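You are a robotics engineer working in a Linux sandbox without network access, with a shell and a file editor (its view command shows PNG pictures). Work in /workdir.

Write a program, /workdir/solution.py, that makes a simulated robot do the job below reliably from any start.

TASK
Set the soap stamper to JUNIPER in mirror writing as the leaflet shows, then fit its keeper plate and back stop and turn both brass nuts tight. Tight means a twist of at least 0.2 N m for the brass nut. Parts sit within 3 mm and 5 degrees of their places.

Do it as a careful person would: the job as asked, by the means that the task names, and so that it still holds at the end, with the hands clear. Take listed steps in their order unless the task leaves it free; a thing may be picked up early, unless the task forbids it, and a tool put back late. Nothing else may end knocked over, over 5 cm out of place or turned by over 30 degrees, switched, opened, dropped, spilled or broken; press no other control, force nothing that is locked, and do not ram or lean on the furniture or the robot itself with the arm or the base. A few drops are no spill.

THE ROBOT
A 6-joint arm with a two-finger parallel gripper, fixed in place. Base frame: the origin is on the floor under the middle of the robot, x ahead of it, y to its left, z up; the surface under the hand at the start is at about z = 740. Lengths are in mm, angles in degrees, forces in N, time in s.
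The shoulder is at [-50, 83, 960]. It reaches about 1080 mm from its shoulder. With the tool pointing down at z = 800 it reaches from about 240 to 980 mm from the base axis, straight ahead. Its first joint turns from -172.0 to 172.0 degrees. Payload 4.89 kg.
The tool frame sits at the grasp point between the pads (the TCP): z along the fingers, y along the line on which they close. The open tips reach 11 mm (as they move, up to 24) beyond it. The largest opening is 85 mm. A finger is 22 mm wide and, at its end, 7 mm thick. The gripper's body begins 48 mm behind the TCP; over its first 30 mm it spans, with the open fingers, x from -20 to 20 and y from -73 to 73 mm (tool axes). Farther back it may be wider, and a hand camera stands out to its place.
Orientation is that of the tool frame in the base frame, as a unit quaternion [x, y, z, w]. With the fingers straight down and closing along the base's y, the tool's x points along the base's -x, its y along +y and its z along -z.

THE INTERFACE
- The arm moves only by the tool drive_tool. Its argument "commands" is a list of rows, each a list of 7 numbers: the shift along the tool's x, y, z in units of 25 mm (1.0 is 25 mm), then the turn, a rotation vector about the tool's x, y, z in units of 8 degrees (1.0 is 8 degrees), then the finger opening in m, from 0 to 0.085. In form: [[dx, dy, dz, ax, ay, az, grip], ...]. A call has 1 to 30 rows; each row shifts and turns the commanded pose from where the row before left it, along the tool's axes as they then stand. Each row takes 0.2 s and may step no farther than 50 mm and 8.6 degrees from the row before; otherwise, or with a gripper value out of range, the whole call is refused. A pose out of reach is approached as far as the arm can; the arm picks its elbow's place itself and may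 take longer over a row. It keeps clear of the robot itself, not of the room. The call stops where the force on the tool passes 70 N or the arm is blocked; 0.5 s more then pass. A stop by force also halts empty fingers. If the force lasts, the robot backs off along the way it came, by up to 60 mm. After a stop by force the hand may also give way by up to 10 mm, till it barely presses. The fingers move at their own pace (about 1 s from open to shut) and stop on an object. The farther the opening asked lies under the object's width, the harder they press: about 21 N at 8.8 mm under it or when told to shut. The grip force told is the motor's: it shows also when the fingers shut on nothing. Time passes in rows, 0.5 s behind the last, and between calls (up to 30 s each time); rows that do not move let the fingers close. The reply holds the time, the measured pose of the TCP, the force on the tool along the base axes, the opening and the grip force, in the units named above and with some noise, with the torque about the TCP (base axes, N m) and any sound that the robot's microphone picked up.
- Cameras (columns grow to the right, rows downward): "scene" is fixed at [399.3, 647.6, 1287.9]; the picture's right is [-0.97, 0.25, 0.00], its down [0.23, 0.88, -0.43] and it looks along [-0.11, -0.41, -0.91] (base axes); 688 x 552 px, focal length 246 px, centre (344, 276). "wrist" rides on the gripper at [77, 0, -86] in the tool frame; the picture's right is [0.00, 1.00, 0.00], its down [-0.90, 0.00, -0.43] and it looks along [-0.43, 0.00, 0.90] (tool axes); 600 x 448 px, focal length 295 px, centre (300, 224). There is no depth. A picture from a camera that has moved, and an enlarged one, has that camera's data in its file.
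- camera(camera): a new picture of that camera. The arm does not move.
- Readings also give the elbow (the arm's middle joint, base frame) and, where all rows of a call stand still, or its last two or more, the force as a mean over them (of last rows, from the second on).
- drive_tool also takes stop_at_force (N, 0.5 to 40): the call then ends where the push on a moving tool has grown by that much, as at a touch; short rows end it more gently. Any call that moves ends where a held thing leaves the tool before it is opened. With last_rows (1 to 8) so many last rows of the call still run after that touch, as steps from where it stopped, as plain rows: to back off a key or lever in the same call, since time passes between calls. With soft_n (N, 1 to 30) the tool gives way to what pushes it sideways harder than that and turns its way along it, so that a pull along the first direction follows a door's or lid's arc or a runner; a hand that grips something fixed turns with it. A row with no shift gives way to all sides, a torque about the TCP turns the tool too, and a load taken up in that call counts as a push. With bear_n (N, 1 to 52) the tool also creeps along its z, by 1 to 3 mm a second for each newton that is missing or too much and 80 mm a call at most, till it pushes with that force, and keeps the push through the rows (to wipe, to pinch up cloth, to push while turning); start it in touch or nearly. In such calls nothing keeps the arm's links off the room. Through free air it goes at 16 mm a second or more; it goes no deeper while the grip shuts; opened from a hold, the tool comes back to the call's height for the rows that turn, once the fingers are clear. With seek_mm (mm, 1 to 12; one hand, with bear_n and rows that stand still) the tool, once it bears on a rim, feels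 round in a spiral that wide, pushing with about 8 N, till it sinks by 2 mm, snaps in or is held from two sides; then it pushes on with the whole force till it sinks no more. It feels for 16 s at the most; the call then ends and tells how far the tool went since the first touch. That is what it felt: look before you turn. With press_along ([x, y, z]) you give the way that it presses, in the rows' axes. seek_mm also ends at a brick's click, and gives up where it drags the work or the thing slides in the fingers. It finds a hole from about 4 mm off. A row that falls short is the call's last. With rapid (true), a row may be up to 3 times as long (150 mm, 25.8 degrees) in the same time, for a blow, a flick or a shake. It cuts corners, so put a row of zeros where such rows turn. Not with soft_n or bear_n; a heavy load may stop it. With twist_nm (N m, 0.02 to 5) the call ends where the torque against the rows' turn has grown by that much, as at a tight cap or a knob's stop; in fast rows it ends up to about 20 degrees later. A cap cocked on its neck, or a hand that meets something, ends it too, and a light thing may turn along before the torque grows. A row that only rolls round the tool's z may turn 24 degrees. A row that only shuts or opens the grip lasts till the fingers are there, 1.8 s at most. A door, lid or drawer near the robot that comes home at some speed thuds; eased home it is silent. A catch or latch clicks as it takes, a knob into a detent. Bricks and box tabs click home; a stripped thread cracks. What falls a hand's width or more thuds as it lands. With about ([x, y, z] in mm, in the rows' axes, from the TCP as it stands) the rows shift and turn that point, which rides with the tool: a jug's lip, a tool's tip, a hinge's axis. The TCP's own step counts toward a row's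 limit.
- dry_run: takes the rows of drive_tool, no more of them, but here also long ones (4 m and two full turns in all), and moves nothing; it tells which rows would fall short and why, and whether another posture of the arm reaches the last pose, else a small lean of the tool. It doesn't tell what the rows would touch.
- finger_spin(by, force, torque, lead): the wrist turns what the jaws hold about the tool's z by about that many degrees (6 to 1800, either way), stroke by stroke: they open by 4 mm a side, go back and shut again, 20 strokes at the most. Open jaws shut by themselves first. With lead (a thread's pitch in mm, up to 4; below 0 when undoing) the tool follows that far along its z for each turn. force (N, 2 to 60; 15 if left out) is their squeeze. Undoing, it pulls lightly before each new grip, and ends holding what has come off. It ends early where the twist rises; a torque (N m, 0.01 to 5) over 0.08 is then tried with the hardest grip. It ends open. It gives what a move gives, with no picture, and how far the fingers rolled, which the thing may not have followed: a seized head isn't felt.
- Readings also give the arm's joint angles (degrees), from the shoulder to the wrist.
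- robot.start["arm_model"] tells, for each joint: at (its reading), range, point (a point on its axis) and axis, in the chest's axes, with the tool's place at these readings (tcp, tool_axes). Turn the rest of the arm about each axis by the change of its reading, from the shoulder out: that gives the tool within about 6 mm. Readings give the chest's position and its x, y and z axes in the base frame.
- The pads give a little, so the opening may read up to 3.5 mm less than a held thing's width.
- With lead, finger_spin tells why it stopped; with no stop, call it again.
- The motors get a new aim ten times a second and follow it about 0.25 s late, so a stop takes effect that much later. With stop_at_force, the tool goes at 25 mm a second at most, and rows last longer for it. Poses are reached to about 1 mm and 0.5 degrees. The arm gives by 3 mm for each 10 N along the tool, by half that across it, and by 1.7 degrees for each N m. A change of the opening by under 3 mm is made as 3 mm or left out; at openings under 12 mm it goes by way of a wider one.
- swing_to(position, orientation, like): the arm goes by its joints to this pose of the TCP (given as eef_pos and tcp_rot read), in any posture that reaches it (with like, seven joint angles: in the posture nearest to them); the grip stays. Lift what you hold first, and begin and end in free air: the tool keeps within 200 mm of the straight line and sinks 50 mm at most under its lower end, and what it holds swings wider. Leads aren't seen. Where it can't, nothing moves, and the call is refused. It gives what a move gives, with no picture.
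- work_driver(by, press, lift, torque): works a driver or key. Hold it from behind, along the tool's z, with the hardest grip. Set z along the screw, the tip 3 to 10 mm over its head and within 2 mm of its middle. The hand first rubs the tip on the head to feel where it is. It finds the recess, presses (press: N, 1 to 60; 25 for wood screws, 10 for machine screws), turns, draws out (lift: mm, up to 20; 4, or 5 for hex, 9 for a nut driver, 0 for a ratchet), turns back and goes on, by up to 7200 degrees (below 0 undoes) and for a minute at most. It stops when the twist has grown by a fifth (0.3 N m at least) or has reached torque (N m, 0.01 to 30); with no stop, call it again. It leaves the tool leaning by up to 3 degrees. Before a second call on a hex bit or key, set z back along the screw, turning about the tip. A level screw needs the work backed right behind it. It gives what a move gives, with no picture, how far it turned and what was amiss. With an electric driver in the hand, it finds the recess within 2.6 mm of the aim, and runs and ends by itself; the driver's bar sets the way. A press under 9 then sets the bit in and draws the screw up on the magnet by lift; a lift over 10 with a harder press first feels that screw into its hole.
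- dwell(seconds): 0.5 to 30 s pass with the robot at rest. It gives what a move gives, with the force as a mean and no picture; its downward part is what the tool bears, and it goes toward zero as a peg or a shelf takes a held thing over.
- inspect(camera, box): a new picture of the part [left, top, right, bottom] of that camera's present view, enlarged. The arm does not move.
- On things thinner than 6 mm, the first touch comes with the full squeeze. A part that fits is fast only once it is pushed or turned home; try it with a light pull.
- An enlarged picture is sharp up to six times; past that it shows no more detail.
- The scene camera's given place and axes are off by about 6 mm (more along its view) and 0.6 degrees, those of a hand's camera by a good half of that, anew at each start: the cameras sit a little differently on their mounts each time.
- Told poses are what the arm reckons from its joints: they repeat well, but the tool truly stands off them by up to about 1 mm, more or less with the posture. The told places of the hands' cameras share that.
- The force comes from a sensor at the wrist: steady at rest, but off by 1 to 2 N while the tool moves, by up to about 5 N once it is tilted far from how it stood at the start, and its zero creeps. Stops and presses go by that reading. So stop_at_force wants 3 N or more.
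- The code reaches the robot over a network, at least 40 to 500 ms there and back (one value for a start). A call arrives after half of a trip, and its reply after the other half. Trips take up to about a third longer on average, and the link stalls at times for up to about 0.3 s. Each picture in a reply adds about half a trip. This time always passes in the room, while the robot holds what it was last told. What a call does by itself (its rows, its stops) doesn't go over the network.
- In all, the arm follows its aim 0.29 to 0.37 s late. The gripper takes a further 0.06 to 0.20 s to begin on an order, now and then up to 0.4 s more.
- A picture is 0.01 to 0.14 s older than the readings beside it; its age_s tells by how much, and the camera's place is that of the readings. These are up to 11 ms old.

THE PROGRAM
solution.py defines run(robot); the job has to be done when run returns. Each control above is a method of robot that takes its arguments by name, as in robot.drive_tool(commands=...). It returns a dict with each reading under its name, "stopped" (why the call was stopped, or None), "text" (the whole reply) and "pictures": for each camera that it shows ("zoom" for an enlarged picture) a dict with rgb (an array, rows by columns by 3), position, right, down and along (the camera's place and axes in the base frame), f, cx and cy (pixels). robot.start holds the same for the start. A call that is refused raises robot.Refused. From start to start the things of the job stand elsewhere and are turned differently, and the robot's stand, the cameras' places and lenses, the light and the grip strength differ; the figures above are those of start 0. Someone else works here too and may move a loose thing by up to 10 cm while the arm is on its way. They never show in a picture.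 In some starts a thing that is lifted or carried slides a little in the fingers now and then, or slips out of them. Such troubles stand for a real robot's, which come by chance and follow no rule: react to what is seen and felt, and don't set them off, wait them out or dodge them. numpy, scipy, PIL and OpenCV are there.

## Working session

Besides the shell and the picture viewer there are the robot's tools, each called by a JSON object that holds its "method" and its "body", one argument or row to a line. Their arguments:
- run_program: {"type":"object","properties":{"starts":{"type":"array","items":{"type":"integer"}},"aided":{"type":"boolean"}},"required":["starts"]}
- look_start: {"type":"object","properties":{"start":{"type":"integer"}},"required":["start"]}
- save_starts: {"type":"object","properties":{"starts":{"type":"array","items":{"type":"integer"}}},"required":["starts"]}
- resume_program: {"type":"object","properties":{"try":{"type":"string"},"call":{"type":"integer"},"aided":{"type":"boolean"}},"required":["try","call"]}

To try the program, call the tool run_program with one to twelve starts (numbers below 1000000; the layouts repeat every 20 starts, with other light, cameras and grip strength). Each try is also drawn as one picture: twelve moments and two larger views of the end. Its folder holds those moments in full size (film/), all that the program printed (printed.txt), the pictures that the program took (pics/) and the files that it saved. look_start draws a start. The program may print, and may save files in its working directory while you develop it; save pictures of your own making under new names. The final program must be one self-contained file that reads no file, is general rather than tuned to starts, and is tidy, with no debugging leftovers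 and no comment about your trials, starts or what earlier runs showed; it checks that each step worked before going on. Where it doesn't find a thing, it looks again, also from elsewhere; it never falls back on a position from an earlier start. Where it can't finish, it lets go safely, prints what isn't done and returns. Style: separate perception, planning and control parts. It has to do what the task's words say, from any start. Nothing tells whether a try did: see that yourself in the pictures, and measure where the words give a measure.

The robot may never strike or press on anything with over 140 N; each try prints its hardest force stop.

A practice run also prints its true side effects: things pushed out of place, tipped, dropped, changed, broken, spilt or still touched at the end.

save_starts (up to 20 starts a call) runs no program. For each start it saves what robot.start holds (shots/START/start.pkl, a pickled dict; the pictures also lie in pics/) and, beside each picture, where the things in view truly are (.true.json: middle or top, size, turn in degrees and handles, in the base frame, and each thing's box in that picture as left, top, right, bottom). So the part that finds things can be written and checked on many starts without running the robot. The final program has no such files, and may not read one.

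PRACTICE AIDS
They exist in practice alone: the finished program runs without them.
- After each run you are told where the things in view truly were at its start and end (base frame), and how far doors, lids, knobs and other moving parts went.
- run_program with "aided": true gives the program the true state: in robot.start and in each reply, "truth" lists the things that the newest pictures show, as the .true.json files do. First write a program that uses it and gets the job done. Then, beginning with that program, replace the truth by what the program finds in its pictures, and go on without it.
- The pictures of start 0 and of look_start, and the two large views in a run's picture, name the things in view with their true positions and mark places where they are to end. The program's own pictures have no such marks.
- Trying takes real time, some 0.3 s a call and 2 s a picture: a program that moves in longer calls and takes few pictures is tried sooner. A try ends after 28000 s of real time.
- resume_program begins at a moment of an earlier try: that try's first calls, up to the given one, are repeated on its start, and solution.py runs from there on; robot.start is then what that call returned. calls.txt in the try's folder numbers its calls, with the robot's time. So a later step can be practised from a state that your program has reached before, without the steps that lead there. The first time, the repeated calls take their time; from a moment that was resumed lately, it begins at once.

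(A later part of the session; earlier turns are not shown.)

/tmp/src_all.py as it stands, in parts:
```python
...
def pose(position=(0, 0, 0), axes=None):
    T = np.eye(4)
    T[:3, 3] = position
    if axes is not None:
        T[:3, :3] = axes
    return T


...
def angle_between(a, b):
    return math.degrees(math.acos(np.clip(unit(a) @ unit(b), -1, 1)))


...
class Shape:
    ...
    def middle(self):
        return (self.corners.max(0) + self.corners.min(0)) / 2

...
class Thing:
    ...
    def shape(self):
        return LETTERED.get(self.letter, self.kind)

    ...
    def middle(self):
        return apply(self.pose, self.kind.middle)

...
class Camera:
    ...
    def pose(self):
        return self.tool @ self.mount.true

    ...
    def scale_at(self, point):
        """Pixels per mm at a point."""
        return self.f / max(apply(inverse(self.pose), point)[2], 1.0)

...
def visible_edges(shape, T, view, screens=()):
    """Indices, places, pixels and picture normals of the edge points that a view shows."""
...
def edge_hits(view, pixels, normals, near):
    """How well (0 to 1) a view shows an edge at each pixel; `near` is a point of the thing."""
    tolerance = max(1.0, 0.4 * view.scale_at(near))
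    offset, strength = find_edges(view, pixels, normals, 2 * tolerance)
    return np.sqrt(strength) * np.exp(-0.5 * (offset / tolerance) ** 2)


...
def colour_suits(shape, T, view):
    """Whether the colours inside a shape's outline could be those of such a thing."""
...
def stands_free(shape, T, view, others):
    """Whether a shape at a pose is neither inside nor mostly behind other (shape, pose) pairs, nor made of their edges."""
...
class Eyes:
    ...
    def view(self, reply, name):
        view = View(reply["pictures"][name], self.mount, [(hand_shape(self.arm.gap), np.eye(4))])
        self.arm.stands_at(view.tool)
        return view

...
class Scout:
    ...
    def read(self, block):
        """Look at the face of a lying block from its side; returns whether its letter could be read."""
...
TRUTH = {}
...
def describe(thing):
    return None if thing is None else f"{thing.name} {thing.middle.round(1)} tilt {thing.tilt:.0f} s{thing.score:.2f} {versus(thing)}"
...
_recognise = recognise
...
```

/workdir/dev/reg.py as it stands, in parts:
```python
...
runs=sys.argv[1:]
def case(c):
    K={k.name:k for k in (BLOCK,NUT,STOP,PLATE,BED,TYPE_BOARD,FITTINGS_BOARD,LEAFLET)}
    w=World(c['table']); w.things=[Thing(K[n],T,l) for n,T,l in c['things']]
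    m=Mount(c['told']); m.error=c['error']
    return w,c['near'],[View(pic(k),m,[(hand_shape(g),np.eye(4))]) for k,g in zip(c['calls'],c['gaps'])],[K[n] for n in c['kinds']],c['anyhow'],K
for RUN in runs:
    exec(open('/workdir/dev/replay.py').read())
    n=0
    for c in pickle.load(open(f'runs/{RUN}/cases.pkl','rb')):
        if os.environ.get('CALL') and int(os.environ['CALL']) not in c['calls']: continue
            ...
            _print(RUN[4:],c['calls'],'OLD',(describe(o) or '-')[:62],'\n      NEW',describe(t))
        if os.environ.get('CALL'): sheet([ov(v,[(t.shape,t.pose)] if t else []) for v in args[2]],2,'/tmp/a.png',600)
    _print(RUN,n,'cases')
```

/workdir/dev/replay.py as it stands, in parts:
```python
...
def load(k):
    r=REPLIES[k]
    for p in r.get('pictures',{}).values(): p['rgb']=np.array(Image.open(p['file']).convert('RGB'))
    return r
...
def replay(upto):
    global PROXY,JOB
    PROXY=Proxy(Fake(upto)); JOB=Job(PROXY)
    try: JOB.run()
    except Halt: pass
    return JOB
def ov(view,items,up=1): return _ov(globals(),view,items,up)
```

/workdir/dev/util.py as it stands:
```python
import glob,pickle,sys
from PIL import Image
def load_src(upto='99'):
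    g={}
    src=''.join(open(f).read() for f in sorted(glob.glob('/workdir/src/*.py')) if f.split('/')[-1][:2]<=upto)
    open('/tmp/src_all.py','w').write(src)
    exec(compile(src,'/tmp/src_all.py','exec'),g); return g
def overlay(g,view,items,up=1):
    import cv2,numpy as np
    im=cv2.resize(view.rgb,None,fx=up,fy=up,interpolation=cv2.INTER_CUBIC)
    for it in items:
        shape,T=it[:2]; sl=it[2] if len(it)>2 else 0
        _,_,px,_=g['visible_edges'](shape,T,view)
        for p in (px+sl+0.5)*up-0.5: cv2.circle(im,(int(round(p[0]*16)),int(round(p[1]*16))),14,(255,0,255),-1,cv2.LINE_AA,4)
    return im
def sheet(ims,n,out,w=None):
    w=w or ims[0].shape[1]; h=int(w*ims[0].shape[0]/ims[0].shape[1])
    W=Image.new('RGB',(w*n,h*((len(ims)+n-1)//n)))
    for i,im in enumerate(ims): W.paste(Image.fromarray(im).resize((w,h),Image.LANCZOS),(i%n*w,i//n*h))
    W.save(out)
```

```bash
cd /workdir && cat > dev/dbg.py <<'EOF'
import sys,os
RUN=sys.argv[1]; call=int(sys.argv[2]); src=open('/workdir/dev/reg.py').read()
exec(src[src.index('def case'):src.index('for RUN in')]); exec(open('/workdir/dev/replay.py').read())
c=[c for c in pickle.load(open(f'runs/{RUN}/cases.pkl','rb')) if call in c['calls']][0]
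w,near,views,kinds,anyhow,K=case(c); TRUTH=dict(enumerate(c['truth']))
_rested=rested
def own(shape,T,view,others):
    _, _, pixels, normals = visible_edges(shape, T, view, others)
    scale, own = view.scale_at(T[:3, 3]), np.ones(len(pixels), bool)
    for other, place in others:
        _, _, known, across = visible_edges(other, place, view)
        apart = pixels[:, None] - known
        own &= ~((np.linalg.norm(apart, axis=2) < other.spacing * scale) & (np.abs((apart * across).sum(2)) < 0.8 * scale) & (np.abs(normals @ across.T) > 0.97)).any(1)
    n=len(visible_edges(shape, T, view)[0])
    return f"{len(pixels)/n:.2f}/{own.sum()/n:.2f}/{edge_hits(view, pixels[own], normals[own], T[:3, 3]).sum()/n:.2f}" if own.any() else '-'
def rested(world,found,views,screens=(),but=()):
    r=_rested(world,found,views,screens,but)
    if r.score>0.45: _print(r.shape.name,r.middle.round(1),f'tilt {angle_between(r.pose[:3,2],Z):.0f} s{r.score:.2f} e{r.evidence:.0f} (free {found.score:.2f} e{found.evidence:.0f})',[bool(stands_free(r.shape,r.pose,v,screens)) for v in views],colour_suits(r.shape,r.pose,views[0]),[own(r.shape,r.pose,v,screens) for v in views])
    return r
t=_recognise(w,near,views,kinds,anyhow); _print(describe(t))
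sheet([ov(v,[(t.shape,t.pose)] if t else []) for v in views],2,'/tmp/a.png',600)
EOF
python3 dev/dbg.py 015_start1 35; python3 dev/dbg.py 015_start1 39; python3 dev/dbg.py 015_start1 75
```

```text
back stop [639.7 -99.5 775.6] tilt 0 s0.76 e142 (free 0.80 e138) [True, True] True ['1.00/0.84/0.66', '0.99/0.99/0.69']
back stop [639.9 -99.4 785.5] tilt 179 s0.73 e144 (free 0.73 e144) [True, True] True ['0.98/0.84/0.56', '0.98/0.98/0.70']
back stop [639.7 -99.5 775.6] tilt 0 s0.76 e142 (free 0.80 e136) [True, True] True ['1.00/0.84/0.65', '0.99/0.99/0.69']
back stop [639.7 -99.5 775.6] tilt 0 s0.76 e142 (free 0.80 e134) [True, True] True ['1.00/0.84/0.66', '0.99/0.99/0.69']
back stop [639.7 -99.5 775.6] tilt 0 s0.76 e142 (free 0.80 e137) [True, True] True ['1.00/0.84/0.66', '0.99/0.99/0.69']
back stop [639.9 -99.4 785.5] tilt 179 s0.73 ~back stop d=[-0.12  0.58  9.46] tilt 0 dyaw -179.8
block [553.5 -67.2 774.6] tilt 120 s0.51 e35 (free 0.51 e35) [False, True] True ['1.00/0.74/0.20', '1.00/0.88/0.52']
block [558.  -64.5 766.3] tilt 28 s0.55 e60 (free 0.55 e60) [False, True] True ['0.90/0.57/0.20', '1.00/0.83/0.53']
block [557.5 -70.  768.5] tilt 74 s0.66 e60 (free 0.66 e60) [False, True] True ['0.89/0.56/0.15', '1.00/0.93/0.38']
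block [555.3 -64.5 772.3] tilt 29 s0.52 e35 (free 0.52 e35) [True, False] True ['0.91/0.66/0.28', '1.00/0.49/0.14']
block [556.4 -68.7 770.3] tilt 101 s0.61 e65 (free 0.61 e65) [False, True] True ['1.00/0.72/0.22', '1.00/0.91/0.32']
block [557.5 -69.8 768.5] tilt 75 s0.65 e59 (free 0.65 e59) [False, True] True ['0.89/0.56/0.15', '1.00/0.93/0.39']
block [554.  -67.7 774.5] tilt 128 s0.51 e39 (free 0.51 e39) [False, False] True ['1.00/0.38/0.11', '1.00/0.66/0.24']
block [555.7 -65.7 771.2] tilt 114 s0.55 e40 (free 0.55 e40) [True, False] True ['0.96/0.55/0.30', '1.00/0.56/0.11']
block [557.5 -69.8 768.4] tilt 75 s0.65 e59 (free 0.65 e59) [False, True] True ['0.89/0.56/0.15', '1.00/0.93/0.39']
block [556.4 -68.7 770.3] tilt 101 s0.61 ~keeper pl d=[-3.6  31.28  6.27] tilt 0 dyaw -89.2
block [507.5 326.4 746.8] tilt 90 s0.75 e130 (free 0.73 e124) [True, True] True ['1.00/1.00/0.76', '1.00/1.00/0.74']
block [508.  327.5 745.6] tilt 100 s0.58 e76 (free 0.58 e76) [True, True] True ['1.00/1.00/0.54', '1.00/1.00/0.62']
block [510.8 327.4 748.7] tilt 61 s0.57 e59 (free 0.57 e59) [True, True] True ['1.00/1.00/0.52', '1.00/1.00/0.54']
block [510.2 329.1 748. ] tilt 61 s0.53 e46 (free 0.53 e46) [True, True] True ['1.00/1.00/0.51', '1.00/1.00/0.48']
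block [507.7 326.5 746.8] tilt 90 s0.76 e134 (free 0.62 e88) [True, True] True ['1.00/1.00/0.76', '1.00/1.00/0.76']
block [507.5 326.4 746.8] tilt 90 s0.75 e128 (free 0.75 e130) [True, True] True ['1.00/1.00/0.75', '1.00/1.00/0.73']
block [510.  328.3 749. ] tilt 61 s0.54 e45 (free 0.54 e45) [True, True] True ['1.00/1.00/0.54', '1.00/1.00/0.46']
block [509.9 328.6 749. ] tilt 61 s0.53 e47 (free 0.53 e47) [True, True] True ['1.00/1.00/0.48', '1.00/1.00/0.50']
block [509.7 327.1 746.8] tilt 90 s0.46 e33 (free 0.43 e21) [True, True] True ['1.00/1.00/0.46', '1.00/1.00/0.39']
block [507.7 326.5 746.8] tilt 90 s0.76 ~letter r  d=[-0.27  0.54 -0.18] tilt 90 dyaw 4.5
```

```bash
cd /workdir && ls && wc -l src/*.py && cat src/00_head.py src/10_shapes.py
```

```text
__pycache__
build.sh
dev
pics
runs
shots
solution.py
src
start0
    87 src/00_head.py
   271 src/10_shapes.py
   302 src/20_vision.py
   378 src/30_scene.py
   339 src/40_planning.py
   123 src/50_control.py
   323 src/60_scout.py
   349 src/70_job.py
  2172 total
"""Set the soap stamper to JUNIPER, then fit its keeper plate, nuts and back stop.

The program has five parts: geometry, part models, perception, planning and
control, followed by the job itself. Lengths are in mm and angles in degrees;
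a pose is a 4 x 4 matrix in the robot's base frame unless its name says otherwise.
"""
import collections
import functools
import itertools
import math

import cv2
import numpy as np
from scipy import ndimage
from scipy.spatial.transform import Rotation


# =============================================================================
# Geometry
# =============================================================================

X, Y, Z = np.eye(3)


def unit(v):
    v = np.asarray(v, float)
    return v / (np.linalg.norm(v, axis=-1, keepdims=True) + 1e-12)


def pose(position=(0, 0, 0), axes=None):
    T = np.eye(4)
    T[:3, 3] = position
    if axes is not None:
        T[:3, :3] = axes
    return T


def shift(x=0.0, y=0.0, z=0.0):
    return pose((x, y, z))


def rotation(rotvec):
    """Rotation matrix of a rotation vector given in radians."""
    return cv2.Rodrigues(np.asarray(rotvec, float))[0]


def rotvec_of(R):
    return Rotation.from_matrix(R[:3, :3]).as_rotvec()


def turn(axis, degrees, about=(0, 0, 0)):
    R = rotation(unit(axis) * math.radians(degrees))
    return pose(np.asarray(about, float) - R @ about, R)


def inverse(T):
    return pose(-T[:3, :3].T @ T[:3, 3], T[:3, :3].T)


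def apply(T, points):
    return np.asarray(points, float) @ T[:3, :3].T + T[:3, 3]


def lifted(T, height):
    return shift(z=height) @ T


def angle_between(a, b):
    return math.degrees(math.acos(np.clip(unit(a) @ unit(b), -1, 1)))


def gap_between(A, B):
    """Distance and angle between two poses."""
    cos = (np.trace(A[:3, :3].T @ B[:3, :3]) - 1) / 2
    return np.linalg.norm(A[:3, 3] - B[:3, 3]), math.degrees(math.acos(np.clip(cos, -1, 1)))


def heading(v):
    return math.degrees(math.atan2(v[1], v[0]))


def swing(a, b, about=(0, 0, 0)):
    """The smallest turn that takes direction a to direction b."""
    axis = np.cross(a, b)
    return turn(axis if np.linalg.norm(axis) > 1e-9 else X, angle_between(a, b), about)


# =============================================================================
# Part models
# =============================================================================

def rectangle(x0, x1, y0, y1):
    return np.array([(x0, y0), (x1, y0), (x1, y1), (x0, y1)], float)


def circle(x, y, radius, sides=16):
    a = np.arange(sides) * 2 * math.pi / sides
    return np.c_[x + radius * np.cos(a), y + radius * np.sin(a)]


class Shape:
    """A rigid thing: the edges that show in pictures and the convex solids that it fills."""

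    def __init__(self, name, spacing):
        self.name, self.spacing = name, spacing
        self.points, self.tangents, self.normal_a, self.normal_b = (np.zeros((0, 3)) for _ in range(4))
        self.outline_only = np.zeros(0, bool)
        self.solids = []        # (plane normals, plane offsets, corners)
        self.opaque = []        # those of the solids that hide what is behind them
        self.corners = np.zeros((0, 3))

    def edge(self, p, q, normal_a, normal_b, outline_only=False):
        p, q = np.asarray(p, float), np.asarray(q, float)
        count = max(1, int(np.linalg.norm(q - p) / self.spacing + 0.37))
        along = (np.arange(count)[:, None] + 0.75) / (count + 0.5)
        self.points = np.vstack([self.points, p + along * (q - p)])
        self.tangents = np.vstack([self.tangents, np.tile(unit(q - p), (count, 1))])
        self.normal_a = np.vstack([self.normal_a, np.tile(normal_a, (count, 1))])
        self.normal_b = np.vstack([self.normal_b, np.tile(normal_b, (count, 1))])
        self.outline_only = np.r_[self.outline_only, np.full(count, outline_only)]

    def marking(self, outline, z, up=Z):
        """A flat outline, such as a label or the rim of a hole."""
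        for p, q in zip(outline, np.roll(outline, -1, 0)):
            self.edge((*p, z), (*q, z), up, up)

    def extrusion(self, outline, z0, z1, frame=np.eye(3), round_side=False, ends=(True, True)):
        """The edges of a counter-clockwise outline (clockwise for an opening) drawn out along the frame's z."""
        following = np.roll(outline, -1, 0)
        sides = unit(np.c_[(following - outline)[:, ::-1] * (1, -1), np.zeros(len(outline))]) @ frame.T
        for i, (p, q) in enumerate(zip(outline, following)):
            for z, way, wanted in zip((z0, z1), (-1, 1), ends):
                if wanted:
                    self.edge(frame @ (*p, z), frame @ (*q, z), sides[i], way * frame[:, 2])
            self.edge(frame @ (*p, z0), frame @ (*p, z1), sides[i - 1], sides[i], round_side)

    def solid(self, outline, z0, z1, opaque=True):
        sides = unit((np.roll(outline, -1, 0) - outline)[:, ::-1] * (1, -1))
        normals = np.vstack([np.c_[sides, np.zeros(len(sides))], -Z, Z])
        offsets = np.r_[(sides * outline).sum(1), -z0, z1]
        corners = np.array([(*p, z) for z in (z0, z1) for p in outline])
        self.solids.append((normals, offsets, corners))
        self.opaque += self.solids[-1:] if opaque else []
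        self.corners = np.vstack([self.corners, corners])

    def prism(self, outline, z0, z1, **options):
        self.extrusion(outline, z0, z1, **options)
        self.solid(outline, z0, z1)

    def window(self, outer, inner, z0, z1):
        """A rectangular slab of half sizes `outer` with an opening of half sizes `inner`."""
        (a, b), (c, d) = outer, inner
        self.extrusion(rectangle(-a, a, -b, b), z0, z1)
        self.marking(rectangle(-c, c, -d, d), z1)
        for part in ((-a, -c, -b, b), (c, a, -b, b), (-c, c, d, b), (-c, c, -b, -d)):
            self.solid(rectangle(*part), z0, z1)

    @property
    def middle(self):
        return (self.corners.max(0) + self.corners.min(0)) / 2

    @property
    def radius(self):
        return np.linalg.norm(self.corners - self.middle, axis=1).max()

    def lowest(self, T):
        return apply(T, self.corners)[:, 2].min()

    def hides(self, eye, points, skin=0.15):
        """Which points lie behind or inside this shape, seen from `eye` (all in the shape's frame)."""
        rays = points - eye
        hidden = np.zeros(rays.shape[:-1], bool)
        for normals, offsets, _ in self.opaque:
            rate = rays @ normals.T
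            crossing = (offsets - skin - eye @ normals.T) / np.where(np.abs(rate) < 1e-9, 1e-9, rate)
            enter = np.where(rate < -1e-9, crossing, 0).max(-1)
            leave = np.where(rate >= -1e-9, crossing, 1).min(-1)
            hidden |= enter < np.minimum(leave, 1)
        return hidden

    def distance(self, points):
        """A lower bound of each point's distance from the shape; below zero inside it."""
        return np.min([(points @ normals.T - offsets).max(-1) for normals, offsets, _ in self.solids], axis=0)


# The bed's frame has x along the row of letters, y towards the back stop and z
# up from the table. Each part's frame has the same axes when the part is in
# place, and its origin in the middle of its underside.
WORD = "JUNIPER"
BED_TOP, FRAME_TOP, STUD_TOP = 14.0, 28.0, 45.0
POCKET_END, POCKET_SIDE = 50.1, 12.6
STUD_X = 80.0
PEG_X, PEG_LENGTH, STOP_Y = 32.0, 10.0, 37.0
BLOCK_WIDTH, BLOCK_DEPTH, NECK_DEPTH, SHOULDER_TOP, NECK_TOP, BLOCK_TOP = 14.0, 24.0, 18.0, 13.5, 25.0, 27.0
PLATE_WIDTH, PLATE_THICKNESS = 44.0, 6.0
NUT_WIDTH, COLLAR_TOP, NUT_TOP, THREAD_PITCH = 25.4, 8.0, 19.0, 1.0
STOP_LENGTH, STOP_THICKNESS, STOP_TOP = 90.0, 14.0, 50.0
BOARD_TOP, RACK_TOP = 9.0, 21.0
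LEAFLET_WIDTH, LEAFLET_LENGTH, LEAFLET_SLOPE = 420.0, 297.0, 63.0
BEVEL = 0.2     # rounded edges show this much inside the true ones

# The type face as strokes on a 4 x 6 grid, in ordinary writing.
BOWL = [(0, 0), (0, 6), (2.9, 6), (4, 5.2), (4, 3.4), (2.9, 2.6), (0, 2.6)]
STROKES = {
    "J": [[(3.6, 6), (3.6, 1.15), (2.6, 0), (1.1, 0), (0.15, 1.15), (0.15, 1.8)]],
    "U": [[(0, 6), (0, 1.1), (1.1, 0), (2.9, 0), (4, 1.1), (4, 6)]],
    "N": [[(0, 0), (0, 6), (4, 0), (4, 6)]],
    "I": [[(2, 0), (2, 6)], [(0.8, 0), (3.2, 0)], [(0.8, 6), (3.2, 6)]],
    "P": [BOWL],
    "E": [[(4, 6), (0, 6), (0, 0), (4, 0)], [(0, 3), (3, 3)]],
    "R": [BOWL, [(2, 2.6), (4, 0)]],
    "A": [[(0, 0), (2, 6), (4, 0)], [(0.7, 1.9), (3.3, 1.9)]],
    "L": [[(0, 6), (0, 0), (4, 0)]],
    "T": [[(0, 6), (4, 6)], [(2, 0), (2, 6)]],
}
SAME_UPSIDE_DOWN = "NI"


def glyph(letter, per_mm):
    """The mirrored letter as it shows on a block's 14 x 18 mm face; rows run along the block's y."""
    fine = 20
    canvas = np.zeros((18 * fine, 14 * fine), np.uint8)
    for stroke in STROKES[letter]:
        places = (np.array(stroke) - (2, 3)) * (-2.125, 2.083) + (7, 9)
        cv2.polylines(canvas, [np.round(places * fine - 0.5).astype(np.int32)], False, 255, int(2.55 * fine))
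    return cv2.resize(canvas, (14 * per_mm, 18 * per_mm), interpolation=cv2.INTER_AREA)


def block_shape(letter=None):
    shape = Shape("block", 1.3)
    w, b, n = BLOCK_WIDTH / 2, BLOCK_DEPTH / 2, NECK_DEPTH / 2
    half = np.array([(b, 2 * BEVEL), (b, SHOULDER_TOP), (n, SHOULDER_TOP), (n, NECK_TOP)]) - BEVEL
    shape.extrusion(np.vstack([half, half[::-1] * (-1, 1)]), BEVEL - w, w - BEVEL, frame=np.column_stack([Y, Z, X]))
    shape.solid(rectangle(BEVEL - w, w - BEVEL, BEVEL - b, b - BEVEL), 0, SHOULDER_TOP - BEVEL)
    shape.solid(rectangle(BEVEL - w, w - BEVEL, BEVEL - n, n - BEVEL), SHOULDER_TOP - 1, NECK_TOP - BEVEL)
    shape.solid(rectangle(-5.5, 5.5, -7.5, 7.5), NECK_TOP, BLOCK_TOP, opaque=False)
    if letter:
        for contour in cv2.findContours(glyph(letter, 20), cv2.RETR_LIST, cv2.CHAIN_APPROX_NONE)[0]:
            shape.marking((cv2.approxPolyDP(contour, 2.5, True)[:, 0] + 0.5) / 20 - (7, 9), BLOCK_TOP)
    return shape


def bed_shape():
    shape = Shape("bed", 3.0)
    shape.extrusion(rectangle(-110, 110, -50, 50), 2, BED_TOP)      # it stands on rubber feet
    shape.solid(rectangle(-110, 110, -50, 50), 0, BED_TOP)
    shape.window((95 - BEVEL, 22 - BEVEL), (POCKET_END, POCKET_SIDE), BED_TOP, FRAME_TOP - BEVEL)
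    shape.marking(rectangle(-60, 60, -43, -31), BED_TOP + 0.2)
    for side in (-1, 1):
        shape.prism(circle(side * STUD_X, 0, 3, 12), FRAME_TOP, STUD_TOP - 1, round_side=True, ends=(True, False))
        shape.marking(circle(side * PEG_X, STOP_Y, 3.55), BED_TOP)
    return shape


def plate_shape():
    shape = Shape("keeper plate", 2.5)
    shape.window((95 - BEVEL, PLATE_WIDTH / 2 - BEVEL), (50, 10), BEVEL, PLATE_THICKNESS - BEVEL)
    shape.extrusion(rectangle(-50, 50, -10, 10)[::-1], BEVEL, PLATE_THICKNESS - BEVEL, ends=(True, False))
    for side in (-1, 1):
        shape.marking(circle(side * STUD_X, 0, 3.85), PLATE_THICKNESS - BEVEL)
    return shape


def nut_shape():
    shape = Shape("nut", 2.0)
    shape.prism(circle(0, 0, NUT_WIDTH / 2, 32), COLLAR_TOP, NUT_TOP, round_side=True)
    shape.prism(circle(0, 0, 9.5, 24), 0, COLLAR_TOP, round_side=True, ends=(True, False))
    shape.marking(circle(0, 0, 3.1, 12), NUT_TOP)
    shape.marking(circle(0, 0, 3.1, 12), 0, up=-Z)
    return shape


def stop_shape():
    shape = Shape("back stop", 2.5)
    a, b = STOP_LENGTH / 2 - BEVEL, STOP_THICKNESS / 2 - BEVEL
    shape.prism(rectangle(-a, a, -b, b), PEG_LENGTH + BEVEL, STOP_TOP - BEVEL)
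    shape.spacing = 1.5
    for side in (-1, 1):
        shape.prism(circle(side * PEG_X, 0, 2.9, 12), 0, PEG_LENGTH, round_side=True, ends=(False, False))
    return shape


def board_shape(racks):
    shape = Shape("fittings board" if racks else "type board", 4.0)
    shape.prism(rectangle(-119.6, 119.6, -69.6, 69.6), 0, BOARD_TOP - BEVEL)
    if racks:
        for outline in ((-67, -57, -68, -12), (57, 67, -68, -12), (-50, 50, 30, 50)):
            shape.prism(rectangle(*outline), BOARD_TOP, RACK_TOP - BEVEL)
    return shape


def leaflet_shape():
    """In the frame of the sheet itself: y up its slope, z out of its face, with the stand behind."""
    shape = Shape("leaflet", 8.0)
    outline = rectangle(-LEAFLET_WIDTH / 2, LEAFLET_WIDTH / 2, 0, LEAFLET_LENGTH)
    shape.marking(outline, 0)
    shape.solid(outline, -12, 0)
    shape.solid(rectangle(-LEAFLET_WIDTH / 2, LEAFLET_WIDTH / 2, 0, 0.7 * LEAFLET_LENGTH), -150, 0, opaque=False)
    return shape


BLOCK, BED, PLATE, NUT, STOP = block_shape(), bed_shape(), plate_shape(), nut_shape(), stop_shape()
LETTERED = {letter: block_shape(letter) for letter in STROKES}
TYPE_BOARD, FITTINGS_BOARD, LEAFLET = board_shape(False), board_shape(True), leaflet_shape()


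def fingertip(opening):
    """How far the tips reach beyond the TCP; the fingers swing forward as they shut."""
    return math.sqrt(57.5 ** 2 - (opening / 2 - 5.6) ** 2) - 33.0


def hand_boxes(opening):
    """The gripper as boxes (x0, x1, y0, y1, z0, z1) in the tool frame: fingers first, then the rest."""
    g, tip = opening / 2, fingertip(opening)
    finger = [(-11, 11, g, g + 7.5, tip - 38, tip),
              (-7.5, 7.5, g + 7.5, g + 14, tip - 38, tip - 4),
              (-18, 18, g - 1, g + 22, tip - 43, tip - 38),
              (-20, 20, g - 1, g + 33, tip - 56, tip - 43),
              (-20, 20, g - 6, max(70, g + 33), -100, tip - 56)]
    fingers = [(x0, x1, *sorted((side * y0, side * y1)), z0, z1) for x0, x1, y0, y1, z0, z1 in finger for side in (-1, 1)]
    return fingers + [(-20, 20, -42, 42, -100, -48), (-55, -28, -15, 15, -125, -83),
                      (38, 70, -6, 6, -128, -102), (64, 101, -16, 16, -118, -82)]


def hand_shape(opening):
    """The parts of the gripper that the wrist camera sees."""
    shape = Shape("hand", 0)
    for x0, x1, y0, y1, z0, z1 in hand_boxes(opening)[:11]:
        shape.solid(rectangle(x0, x1, y0, y1), z0, z1)
    return shape


class Thing:
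    """Something on the table and what is known of it."""

    def __init__(self, shape, T, letter=None):
        self.kind, self.pose, self.letter = shape, T, letter
        self.seat = None            # its place on the bed, once it is there
        self.sure = False           # whether its pose is known well enough to grasp it
        self.score = 0.0            # of the fit that gave its pose

    @property
    def shape(self):
        return LETTERED.get(self.letter, self.kind)

    @property
    def name(self):
        return f"block {self.letter}" if self.letter else self.kind.name

    @property
    def middle(self):
        return apply(self.pose, self.kind.middle)

    @property
    def tilt(self):
        return angle_between(self.pose[:3, 2], Z)
```

```bash
cd /workdir && cat src/20_vision.py
```

```text
# =============================================================================
# Perception: pictures and model fitting
# =============================================================================

def camera_pose(picture):
    axes = np.column_stack([picture[key] for key in ("right", "down", "along")])
    u, _, vt = np.linalg.svd(axes)
    return pose(picture["position"], u @ vt)


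def widened(mask, pixels):
    """A mask grown by so many pixels; below zero it shrinks."""
    disc = cv2.getStructuringElement(cv2.MORPH_ELLIPSE, (2 * round(abs(pixels)) + 1,) * 2)
    return (cv2.dilate if pixels >= 0 else cv2.erode)(mask.astype(np.uint8), disc) > 0


def gradients(image):
    """Strength, relative to the brightness around, and direction (radians) of a colour image's edges."""
    gx, gy = (cv2.Sobel(image, cv2.CV_32F, *order, scale=1 / 8) for order in ((1, 0), (0, 1)))
    xx, yy, xy = (gx * gx).sum(2), (gy * gy).sum(2), (gx * gy).sum(2)
    return np.sqrt(xx + yy) / (cv2.blur(image.mean(2), (7, 7)) + 25), 0.5 * np.arctan2(2 * xy, xx - yy)


class Mount:
    """Where the wrist camera sits on the tool: as told, and the error of that."""

    def __init__(self, told):
        self.told = told
        self.error = np.eye(4)

    @property
    def true(self):
        return self.told @ self.error


class Camera:
    """A pinhole camera on the tool."""

    def __init__(self, tool, mount, f, centre, size):
        self.tool, self.mount, self.f, self.centre, self.size = tool, mount, f, np.array(centre, float), size

    @property
    def pose(self):
        return self.tool @ self.mount.true

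    @property
    def eye(self):
        return self.pose[:3, 3]

    def project(self, points):
        local = apply(inverse(self.pose), points)
        return self.centre + self.f * local[..., :2] / np.maximum(local[..., 2:], 1.0)

    def scale_at(self, point):
        """Pixels per mm at a point."""
        return self.f / max(apply(inverse(self.pose), point)[2], 1.0)

    def on_plane(self, pixels, height):
        """Where the rays through pixels meet a level plane."""
        flat = (np.asarray(pixels, float) - self.centre) / self.f
        rays = np.concatenate([flat, np.ones_like(flat[..., :1])], -1) @ self.pose[:3, :3].T
        return self.eye + rays * (height - self.eye[2]) / np.minimum(rays[..., 2:], -1e-3)

    def inside(self, pixels, margin=0):
        return ((pixels >= margin) & (pixels <= np.array(self.size) - 1 - margin)).all(-1)


class View(Camera):
    """A picture of the wrist camera."""

    def __init__(self, picture, mount, screens=()):
        self.rgb = np.asarray(picture["rgb"], np.uint8)
        super().__init__(camera_pose(picture) @ inverse(mount.told), mount, picture["f"],
                         (picture["cx"] - 0.5, picture["cy"] - 0.5), self.rgb.shape[1::-1])
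        self.smooth = cv2.GaussianBlur(self.rgb.astype(np.float32), (0, 0), 0.8)
        self.screens = [(shape, self.tool @ T) for shape, T in screens]     # the hand's own parts

    def sample(self, pixels):
        flat = np.asarray(pixels, np.float32).reshape(len(pixels), -1, 2)
        values = cv2.remap(self.smooth, flat, None, cv2.INTER_LINEAR, borderMode=cv2.BORDER_REPLICATE)
        return values.reshape(*np.shape(pixels)[:-1], 3)

    def silhouette(self, items, grow=0):
        """The pixels that (shape, pose) pairs cover, widened by `grow` pixels."""
        mask = np.zeros(self.rgb.shape[:2], np.uint8)
        for shape, T in items:
            for _, _, corners in shape.solids:
                pixels = np.clip(self.project(apply(T, corners)), -20000, 20000)
                cv2.fillConvexPoly(mask, cv2.convexHull(np.round(pixels).astype(np.int32)), 1)
        return widened(mask, grow)


def facing_edges(shape, eye):
    """Which edge points an eye sees (shape's frame), and which lie on an outline."""
    sight = eye - shape.points
    a, b = (sight * shape.normal_a).sum(-1) > 0, (sight * shape.normal_b).sum(-1) > 0
    return np.where(shape.outline_only, a != b, a | b) & ~shape.hides(eye, shape.points), a != b


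def visible_edges(shape, T, view, screens=()):
    """Indices, places, pixels and picture normals of the edge points that a view shows."""
    index = np.flatnonzero(facing_edges(shape, apply(inverse(T), view.eye))[0])
    points = apply(T, shape.points[index])
    pixels = view.project(points)
    step = view.project(points + 0.1 * shape.tangents[index] @ T[:3, :3].T) - pixels
    keep = view.inside(pixels, 4) & (np.linalg.norm(step, axis=1) > 0.02 * view.scale_at(T[:3, 3]))
    for other, place in (*view.screens, *screens):
        back = inverse(place)
        keep &= ~other.hides(apply(back, view.eye), apply(back, points))
    return index[keep], points[keep], pixels[keep], unit(step[keep])[:, ::-1] * (1, -1)


def find_edges(view, pixels, normals, reach):
    """Offset along each normal to the likeliest edge within `reach` pixels, and its strength (0 to 1)."""
    half = int(math.ceil(reach)) + 2
    across = np.arange(-half, half + 1.0)
    sideways = normals[:, None, None, ::-1] * (1, -1) * np.array([-1.5, 0, 1.5])[:, None]
    colours = view.sample(pixels[:, None, None] + normals[:, None, None] * across[:, None, None] + sideways).mean(2)
    slope = np.linalg.norm(colours[:, 2:] - colours[:, :-2], axis=2) / 2
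    slope /= colours.mean((1, 2))[:, None] + 25
    left, middle, right = slope[:, :-2], slope[:, 1:-1], slope[:, 2:]
    strength = np.clip((middle - 0.012) / 0.06, 0, 1)
    merit = (strength + 0.5 * middle) * np.exp(-0.7 * (across[2:-2] / reach) ** 2)
    merit *= (middle >= left) & (middle > right)
    best = merit.argmax(1)
    rows = np.arange(len(pixels))
    left, middle, right = left[rows, best], middle[rows, best], right[rows, best]
    offset = across[2:-2][best] + np.clip(0.5 * (right - left) / (2 * middle - left - right + 1e-9), -0.5, 0.5)
    return offset, strength[rows, best] * (merit[rows, best] > 0)


def edge_hits(view, pixels, normals, near):
    """How well (0 to 1) a view shows an edge at each pixel; `near` is a point of the thing."""
    tolerance = max(1.0, 0.4 * view.scale_at(near))
    offset, strength = find_edges(view, pixels, normals, 2 * tolerance)
    return np.sqrt(strength) * np.exp(-0.5 * (offset / tolerance) ** 2)


class Fit:
    """A shape's pose, and how well the pictures bear it out.

    `score` is the share of the visible edges that are found where they should
    be; `evidence` also grows with the number of them.
    """

    def __init__(self, shape, T, views, screens=(), slides=None):
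        self.shape, self.pose = shape, T
        self.slides = np.zeros((len(views), 2)) if slides is None else slides
        hits = [np.zeros(0)]
        for view, slide in zip(views, self.slides):
            _, _, pixels, normals = visible_edges(shape, T, view, screens)
            if len(pixels) >= 6:
                hits.append(edge_hits(view, pixels + slide, normals, T[:3, 3]))
        hits = np.concatenate(hits)
        self.score = hits.sum() / max(len(hits), 20)
        self.evidence = (hits - 0.35).sum()

    @property
    def middle(self):
        return apply(self.pose, self.shape.middle)


FREE = (30, 30, 30, 30, 30, 30)
RESTING = (30, 30, 0.3, 0.2, 0.2, 30)


def fit(shape, T, views, reach=(3.0, 1.5, 0.7), spread=FREE, frame=np.eye(3), screens=(), slide=0.5, mount=None):
    """Align a shape's edges with those in the views, starting from pose T.

    `reach` lists the search distances of successive passes. `spread` says how
    far the pose may stray from T along and about the axes of `frame`. Each view
    may slide by about `slide`, which absorbs the arm's own error. With `mount`,
    the camera's mounting error is solved for as well.
    """
    start, middle = T, shape.middle
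    size = 12 + 2 * len(views)
    slides = np.zeros((len(views), 2))
    scales = [view.scale_at(apply(T, middle)) for view in views]
    stiffness = np.r_[np.array(spread[:3], float), np.radians(spread[3:]),
                      np.array([4, 4, 4, 0.01, 0.01, 0.01]) * (1 if mount else 1e-6),
                      np.repeat(scales, 2) * (slide if len(views) > 1 else 1e-6)] ** -2.0
    for distance in np.repeat(reach, 2):
        centre = apply(T, middle)
        rows, errors, weights, widths = [], [], [], []
        for k, view in enumerate(views):
            _, points, pixels, normals = visible_edges(shape, T, view, screens)
            if len(points) < 6:
                continue
            window = max(2.0, distance * scales[k])
            offset, strength = find_edges(view, pixels + slides[k], normals, window)
            local = apply(inverse(view.pose), points)
            pull = np.c_[normals, -(normals * local[:, :2]).sum(1) / local[:, 2]] * view.f / local[:, 2:]
            world = pull @ view.pose[:3, :3].T
            J = np.zeros((len(points), size))
            J[:, :3], J[:, 3:6] = world @ frame, np.cross(points - centre, world) @ frame
            J[:, 6:9], J[:, 9:12] = -pull, -np.cross(local, pull)
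            J[:, 12 + 2 * k:14 + 2 * k] = normals
            rows.append(J)
            errors.append(offset)
            weights.append(strength * min(1.0, 150 / len(points)))
            widths.append(np.full(len(points), 0.35 * window))
        if not rows:
            break
        J, errors, weights, widths = (np.concatenate(part) for part in (rows, errors, weights, widths))
        error = mount.error if mount else np.eye(4)
        strayed = np.r_[(centre - apply(start, middle)) @ frame, rotvec_of(T[:3, :3] @ start[:3, :3].T) @ frame,
                        error[:3, 3], rotvec_of(error), slides.ravel()]
        step = np.zeros(size)
        for loosen in (2.0, 1.4, 1.0, 1.0):
            w = weights / (1 + ((errors - J @ step) / (loosen * widths)) ** 2) ** 2 / (2 * widths) ** 2
            step = np.linalg.solve(J.T @ (w[:, None] * J) + np.diag(stiffness), J.T @ (w * errors) - stiffness * strayed)
        R = rotation(frame @ step[3:6])
        T = pose(centre + frame @ step[:3] - R @ centre, R) @ T
        slides += step[12:].reshape(-1, 2)
        if mount:
            mount.error = mount.error @ pose(step[6:9], rotation(step[9:12]))
    return Fit(shape, T, views, screens, slides)


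def match_turns(shape, turns, middles, view, radius, screens=()):
    """Slide the shape's edges over a view, for each of many orientations.

    Returns for each orientation the best merit and the pixel of the shape's middle there.
    """
    near = middles.mean(0)
    cell = max(shape.radius / 20, 1.2 / view.scale_at(near))
    step = cell * view.scale_at(near)
    play = int(math.ceil(radius / cell))
    half = play + int(1.6 * shape.radius / cell) + 4
    origin = view.project(near) - half * step
    warp = np.c_[np.eye(2) * step, origin]

    def coarse(image, **border):
        return cv2.warpAffine(image, warp, (2 * half + 1,) * 2, flags=cv2.INTER_LINEAR | cv2.WARP_INVERSE_MAP, **border)

    slope, direction = gradients(coarse(cv2.GaussianBlur(view.smooth, (0, 0), 0.35 * step), borderMode=cv2.BORDER_REPLICATE))
    square = np.ones((3, 3), np.uint8)
    strength = np.sqrt(np.clip((slope - 0.02) / 0.12, 0, 1)) * slope / (cv2.dilate(slope, square) + 1e-6)
    clear = coarse((~view.silhouette([*view.screens, *screens], 2)).astype(np.float32)) > 0.5
    maps = []
    for k in range(8):
        response = (strength * np.cos(direction - k * math.pi / 8) ** 6).astype(np.float32)
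        maps.append(np.where(clear, 0.5 * (response + cv2.dilate(response, square)) - 0.3, 0))
    windows = np.lib.stride_tricks.sliding_window_view(np.array(maps), (2 * play + 1,) * 2, axis=(1, 2))

    merits, pixels = [], []
    for first in range(0, len(turns), 100):
        R, middle = turns[first:first + 100], middles[first:first + 100, None]
        seen, outline = facing_edges(shape, (view.eye - middle) @ R + shape.middle)
        points = (shape.points - shape.middle) @ R.transpose(0, 2, 1) + middle
        places = view.project(points)
        along = view.project(points + shape.tangents @ R.transpose(0, 2, 1)) - places
        bins = np.round(np.arctan2(along[..., 0], -along[..., 1]) * 8 / math.pi).astype(int) % 8
        cells = np.clip(np.round((places - origin) / step).astype(int) - play, 0, windows.shape[1] - 1)
        weights = np.linalg.norm(along, axis=-1) * np.where(outline, 1.0, 0.7) / view.scale_at(near)
        for i, keep in enumerate(seen):
            total = np.tensordot(weights[i, keep], windows[bins[i, keep], cells[i, keep, 1], cells[i, keep, 0]], 1)
            row, column = np.unravel_index(total.argmax(), total.shape)
            merits.append(total[row, column])
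            pixels.append(view.project(middle[i, 0]) + (np.array([column, row]) - play) * step)
    return np.array(merits), np.array(pixels)


def triangulate(views, pixels):
    """The points nearest to the rays through each view's pixels, and by how much the rays miss them."""
    rays = [unit(view.on_plane(px, view.eye[2] - 100) - view.eye) for view, px in zip(views, pixels)]
    across = [np.eye(3) - ray[:, :, None] * ray[:, None] for ray in rays]
    points = np.linalg.solve(sum(across), sum(A @ view.eye for A, view in zip(across, views))[..., None])[..., 0]
    return points, sum(np.linalg.norm(A @ (points - view.eye)[..., None], axis=(1, 2)) for A, view in zip(across, views))


def search(shape, turns, near, floor, views, radius, screens=(), keep=5):
    """The likeliest poses of a shape near a point, given candidate orientations.

    With one view the shape is taken to rest at height `floor`; two give its height.
    """
    drops = -((shape.corners - shape.middle) @ turns[:, 2].T).min(0)
    middles = np.c_[np.tile(near[:2], (len(turns), 1)), floor + drops]
    merits, pixels = zip(*(match_turns(shape, turns, middles, view, radius, screens) for view in views))
    if len(views) == 1:
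        merits = merits[0]
        middles = np.array([views[0].on_plane(px, z) for px, z in zip(pixels[0], middles[:, 2])])
    else:
        middles, miss = triangulate(views, pixels)
        merits = sum(merits) / (1 + (miss / (0.2 * shape.radius)) ** 2)
    found = []
    for i in np.argsort(-merits)[:20 * keep]:
        T = pose(middles[i] - turns[i] @ shape.middle, turns[i])
        if all(difference(shape, T, other) > 0.25 * shape.radius for other in found):
            found.append(T)
    return found[:keep]


def difference(shape, A, B):
    """How far a shape's corners lie apart in two poses, allowing for its symmetry."""
    if shape is NUT:
        axis = np.array([(0, 0, -8.0), (0, 0, 26.0)])
        return np.linalg.norm(apply(A, axis) - apply(B, axis), axis=1).max()
    twins = (0,) if shape is BED or shape is FITTINGS_BOARD else (0, 180)
    return min(np.linalg.norm(apply(A, shape.corners) - apply(B @ turn(Z, a), shape.corners), axis=1).max() for a in twins)
```

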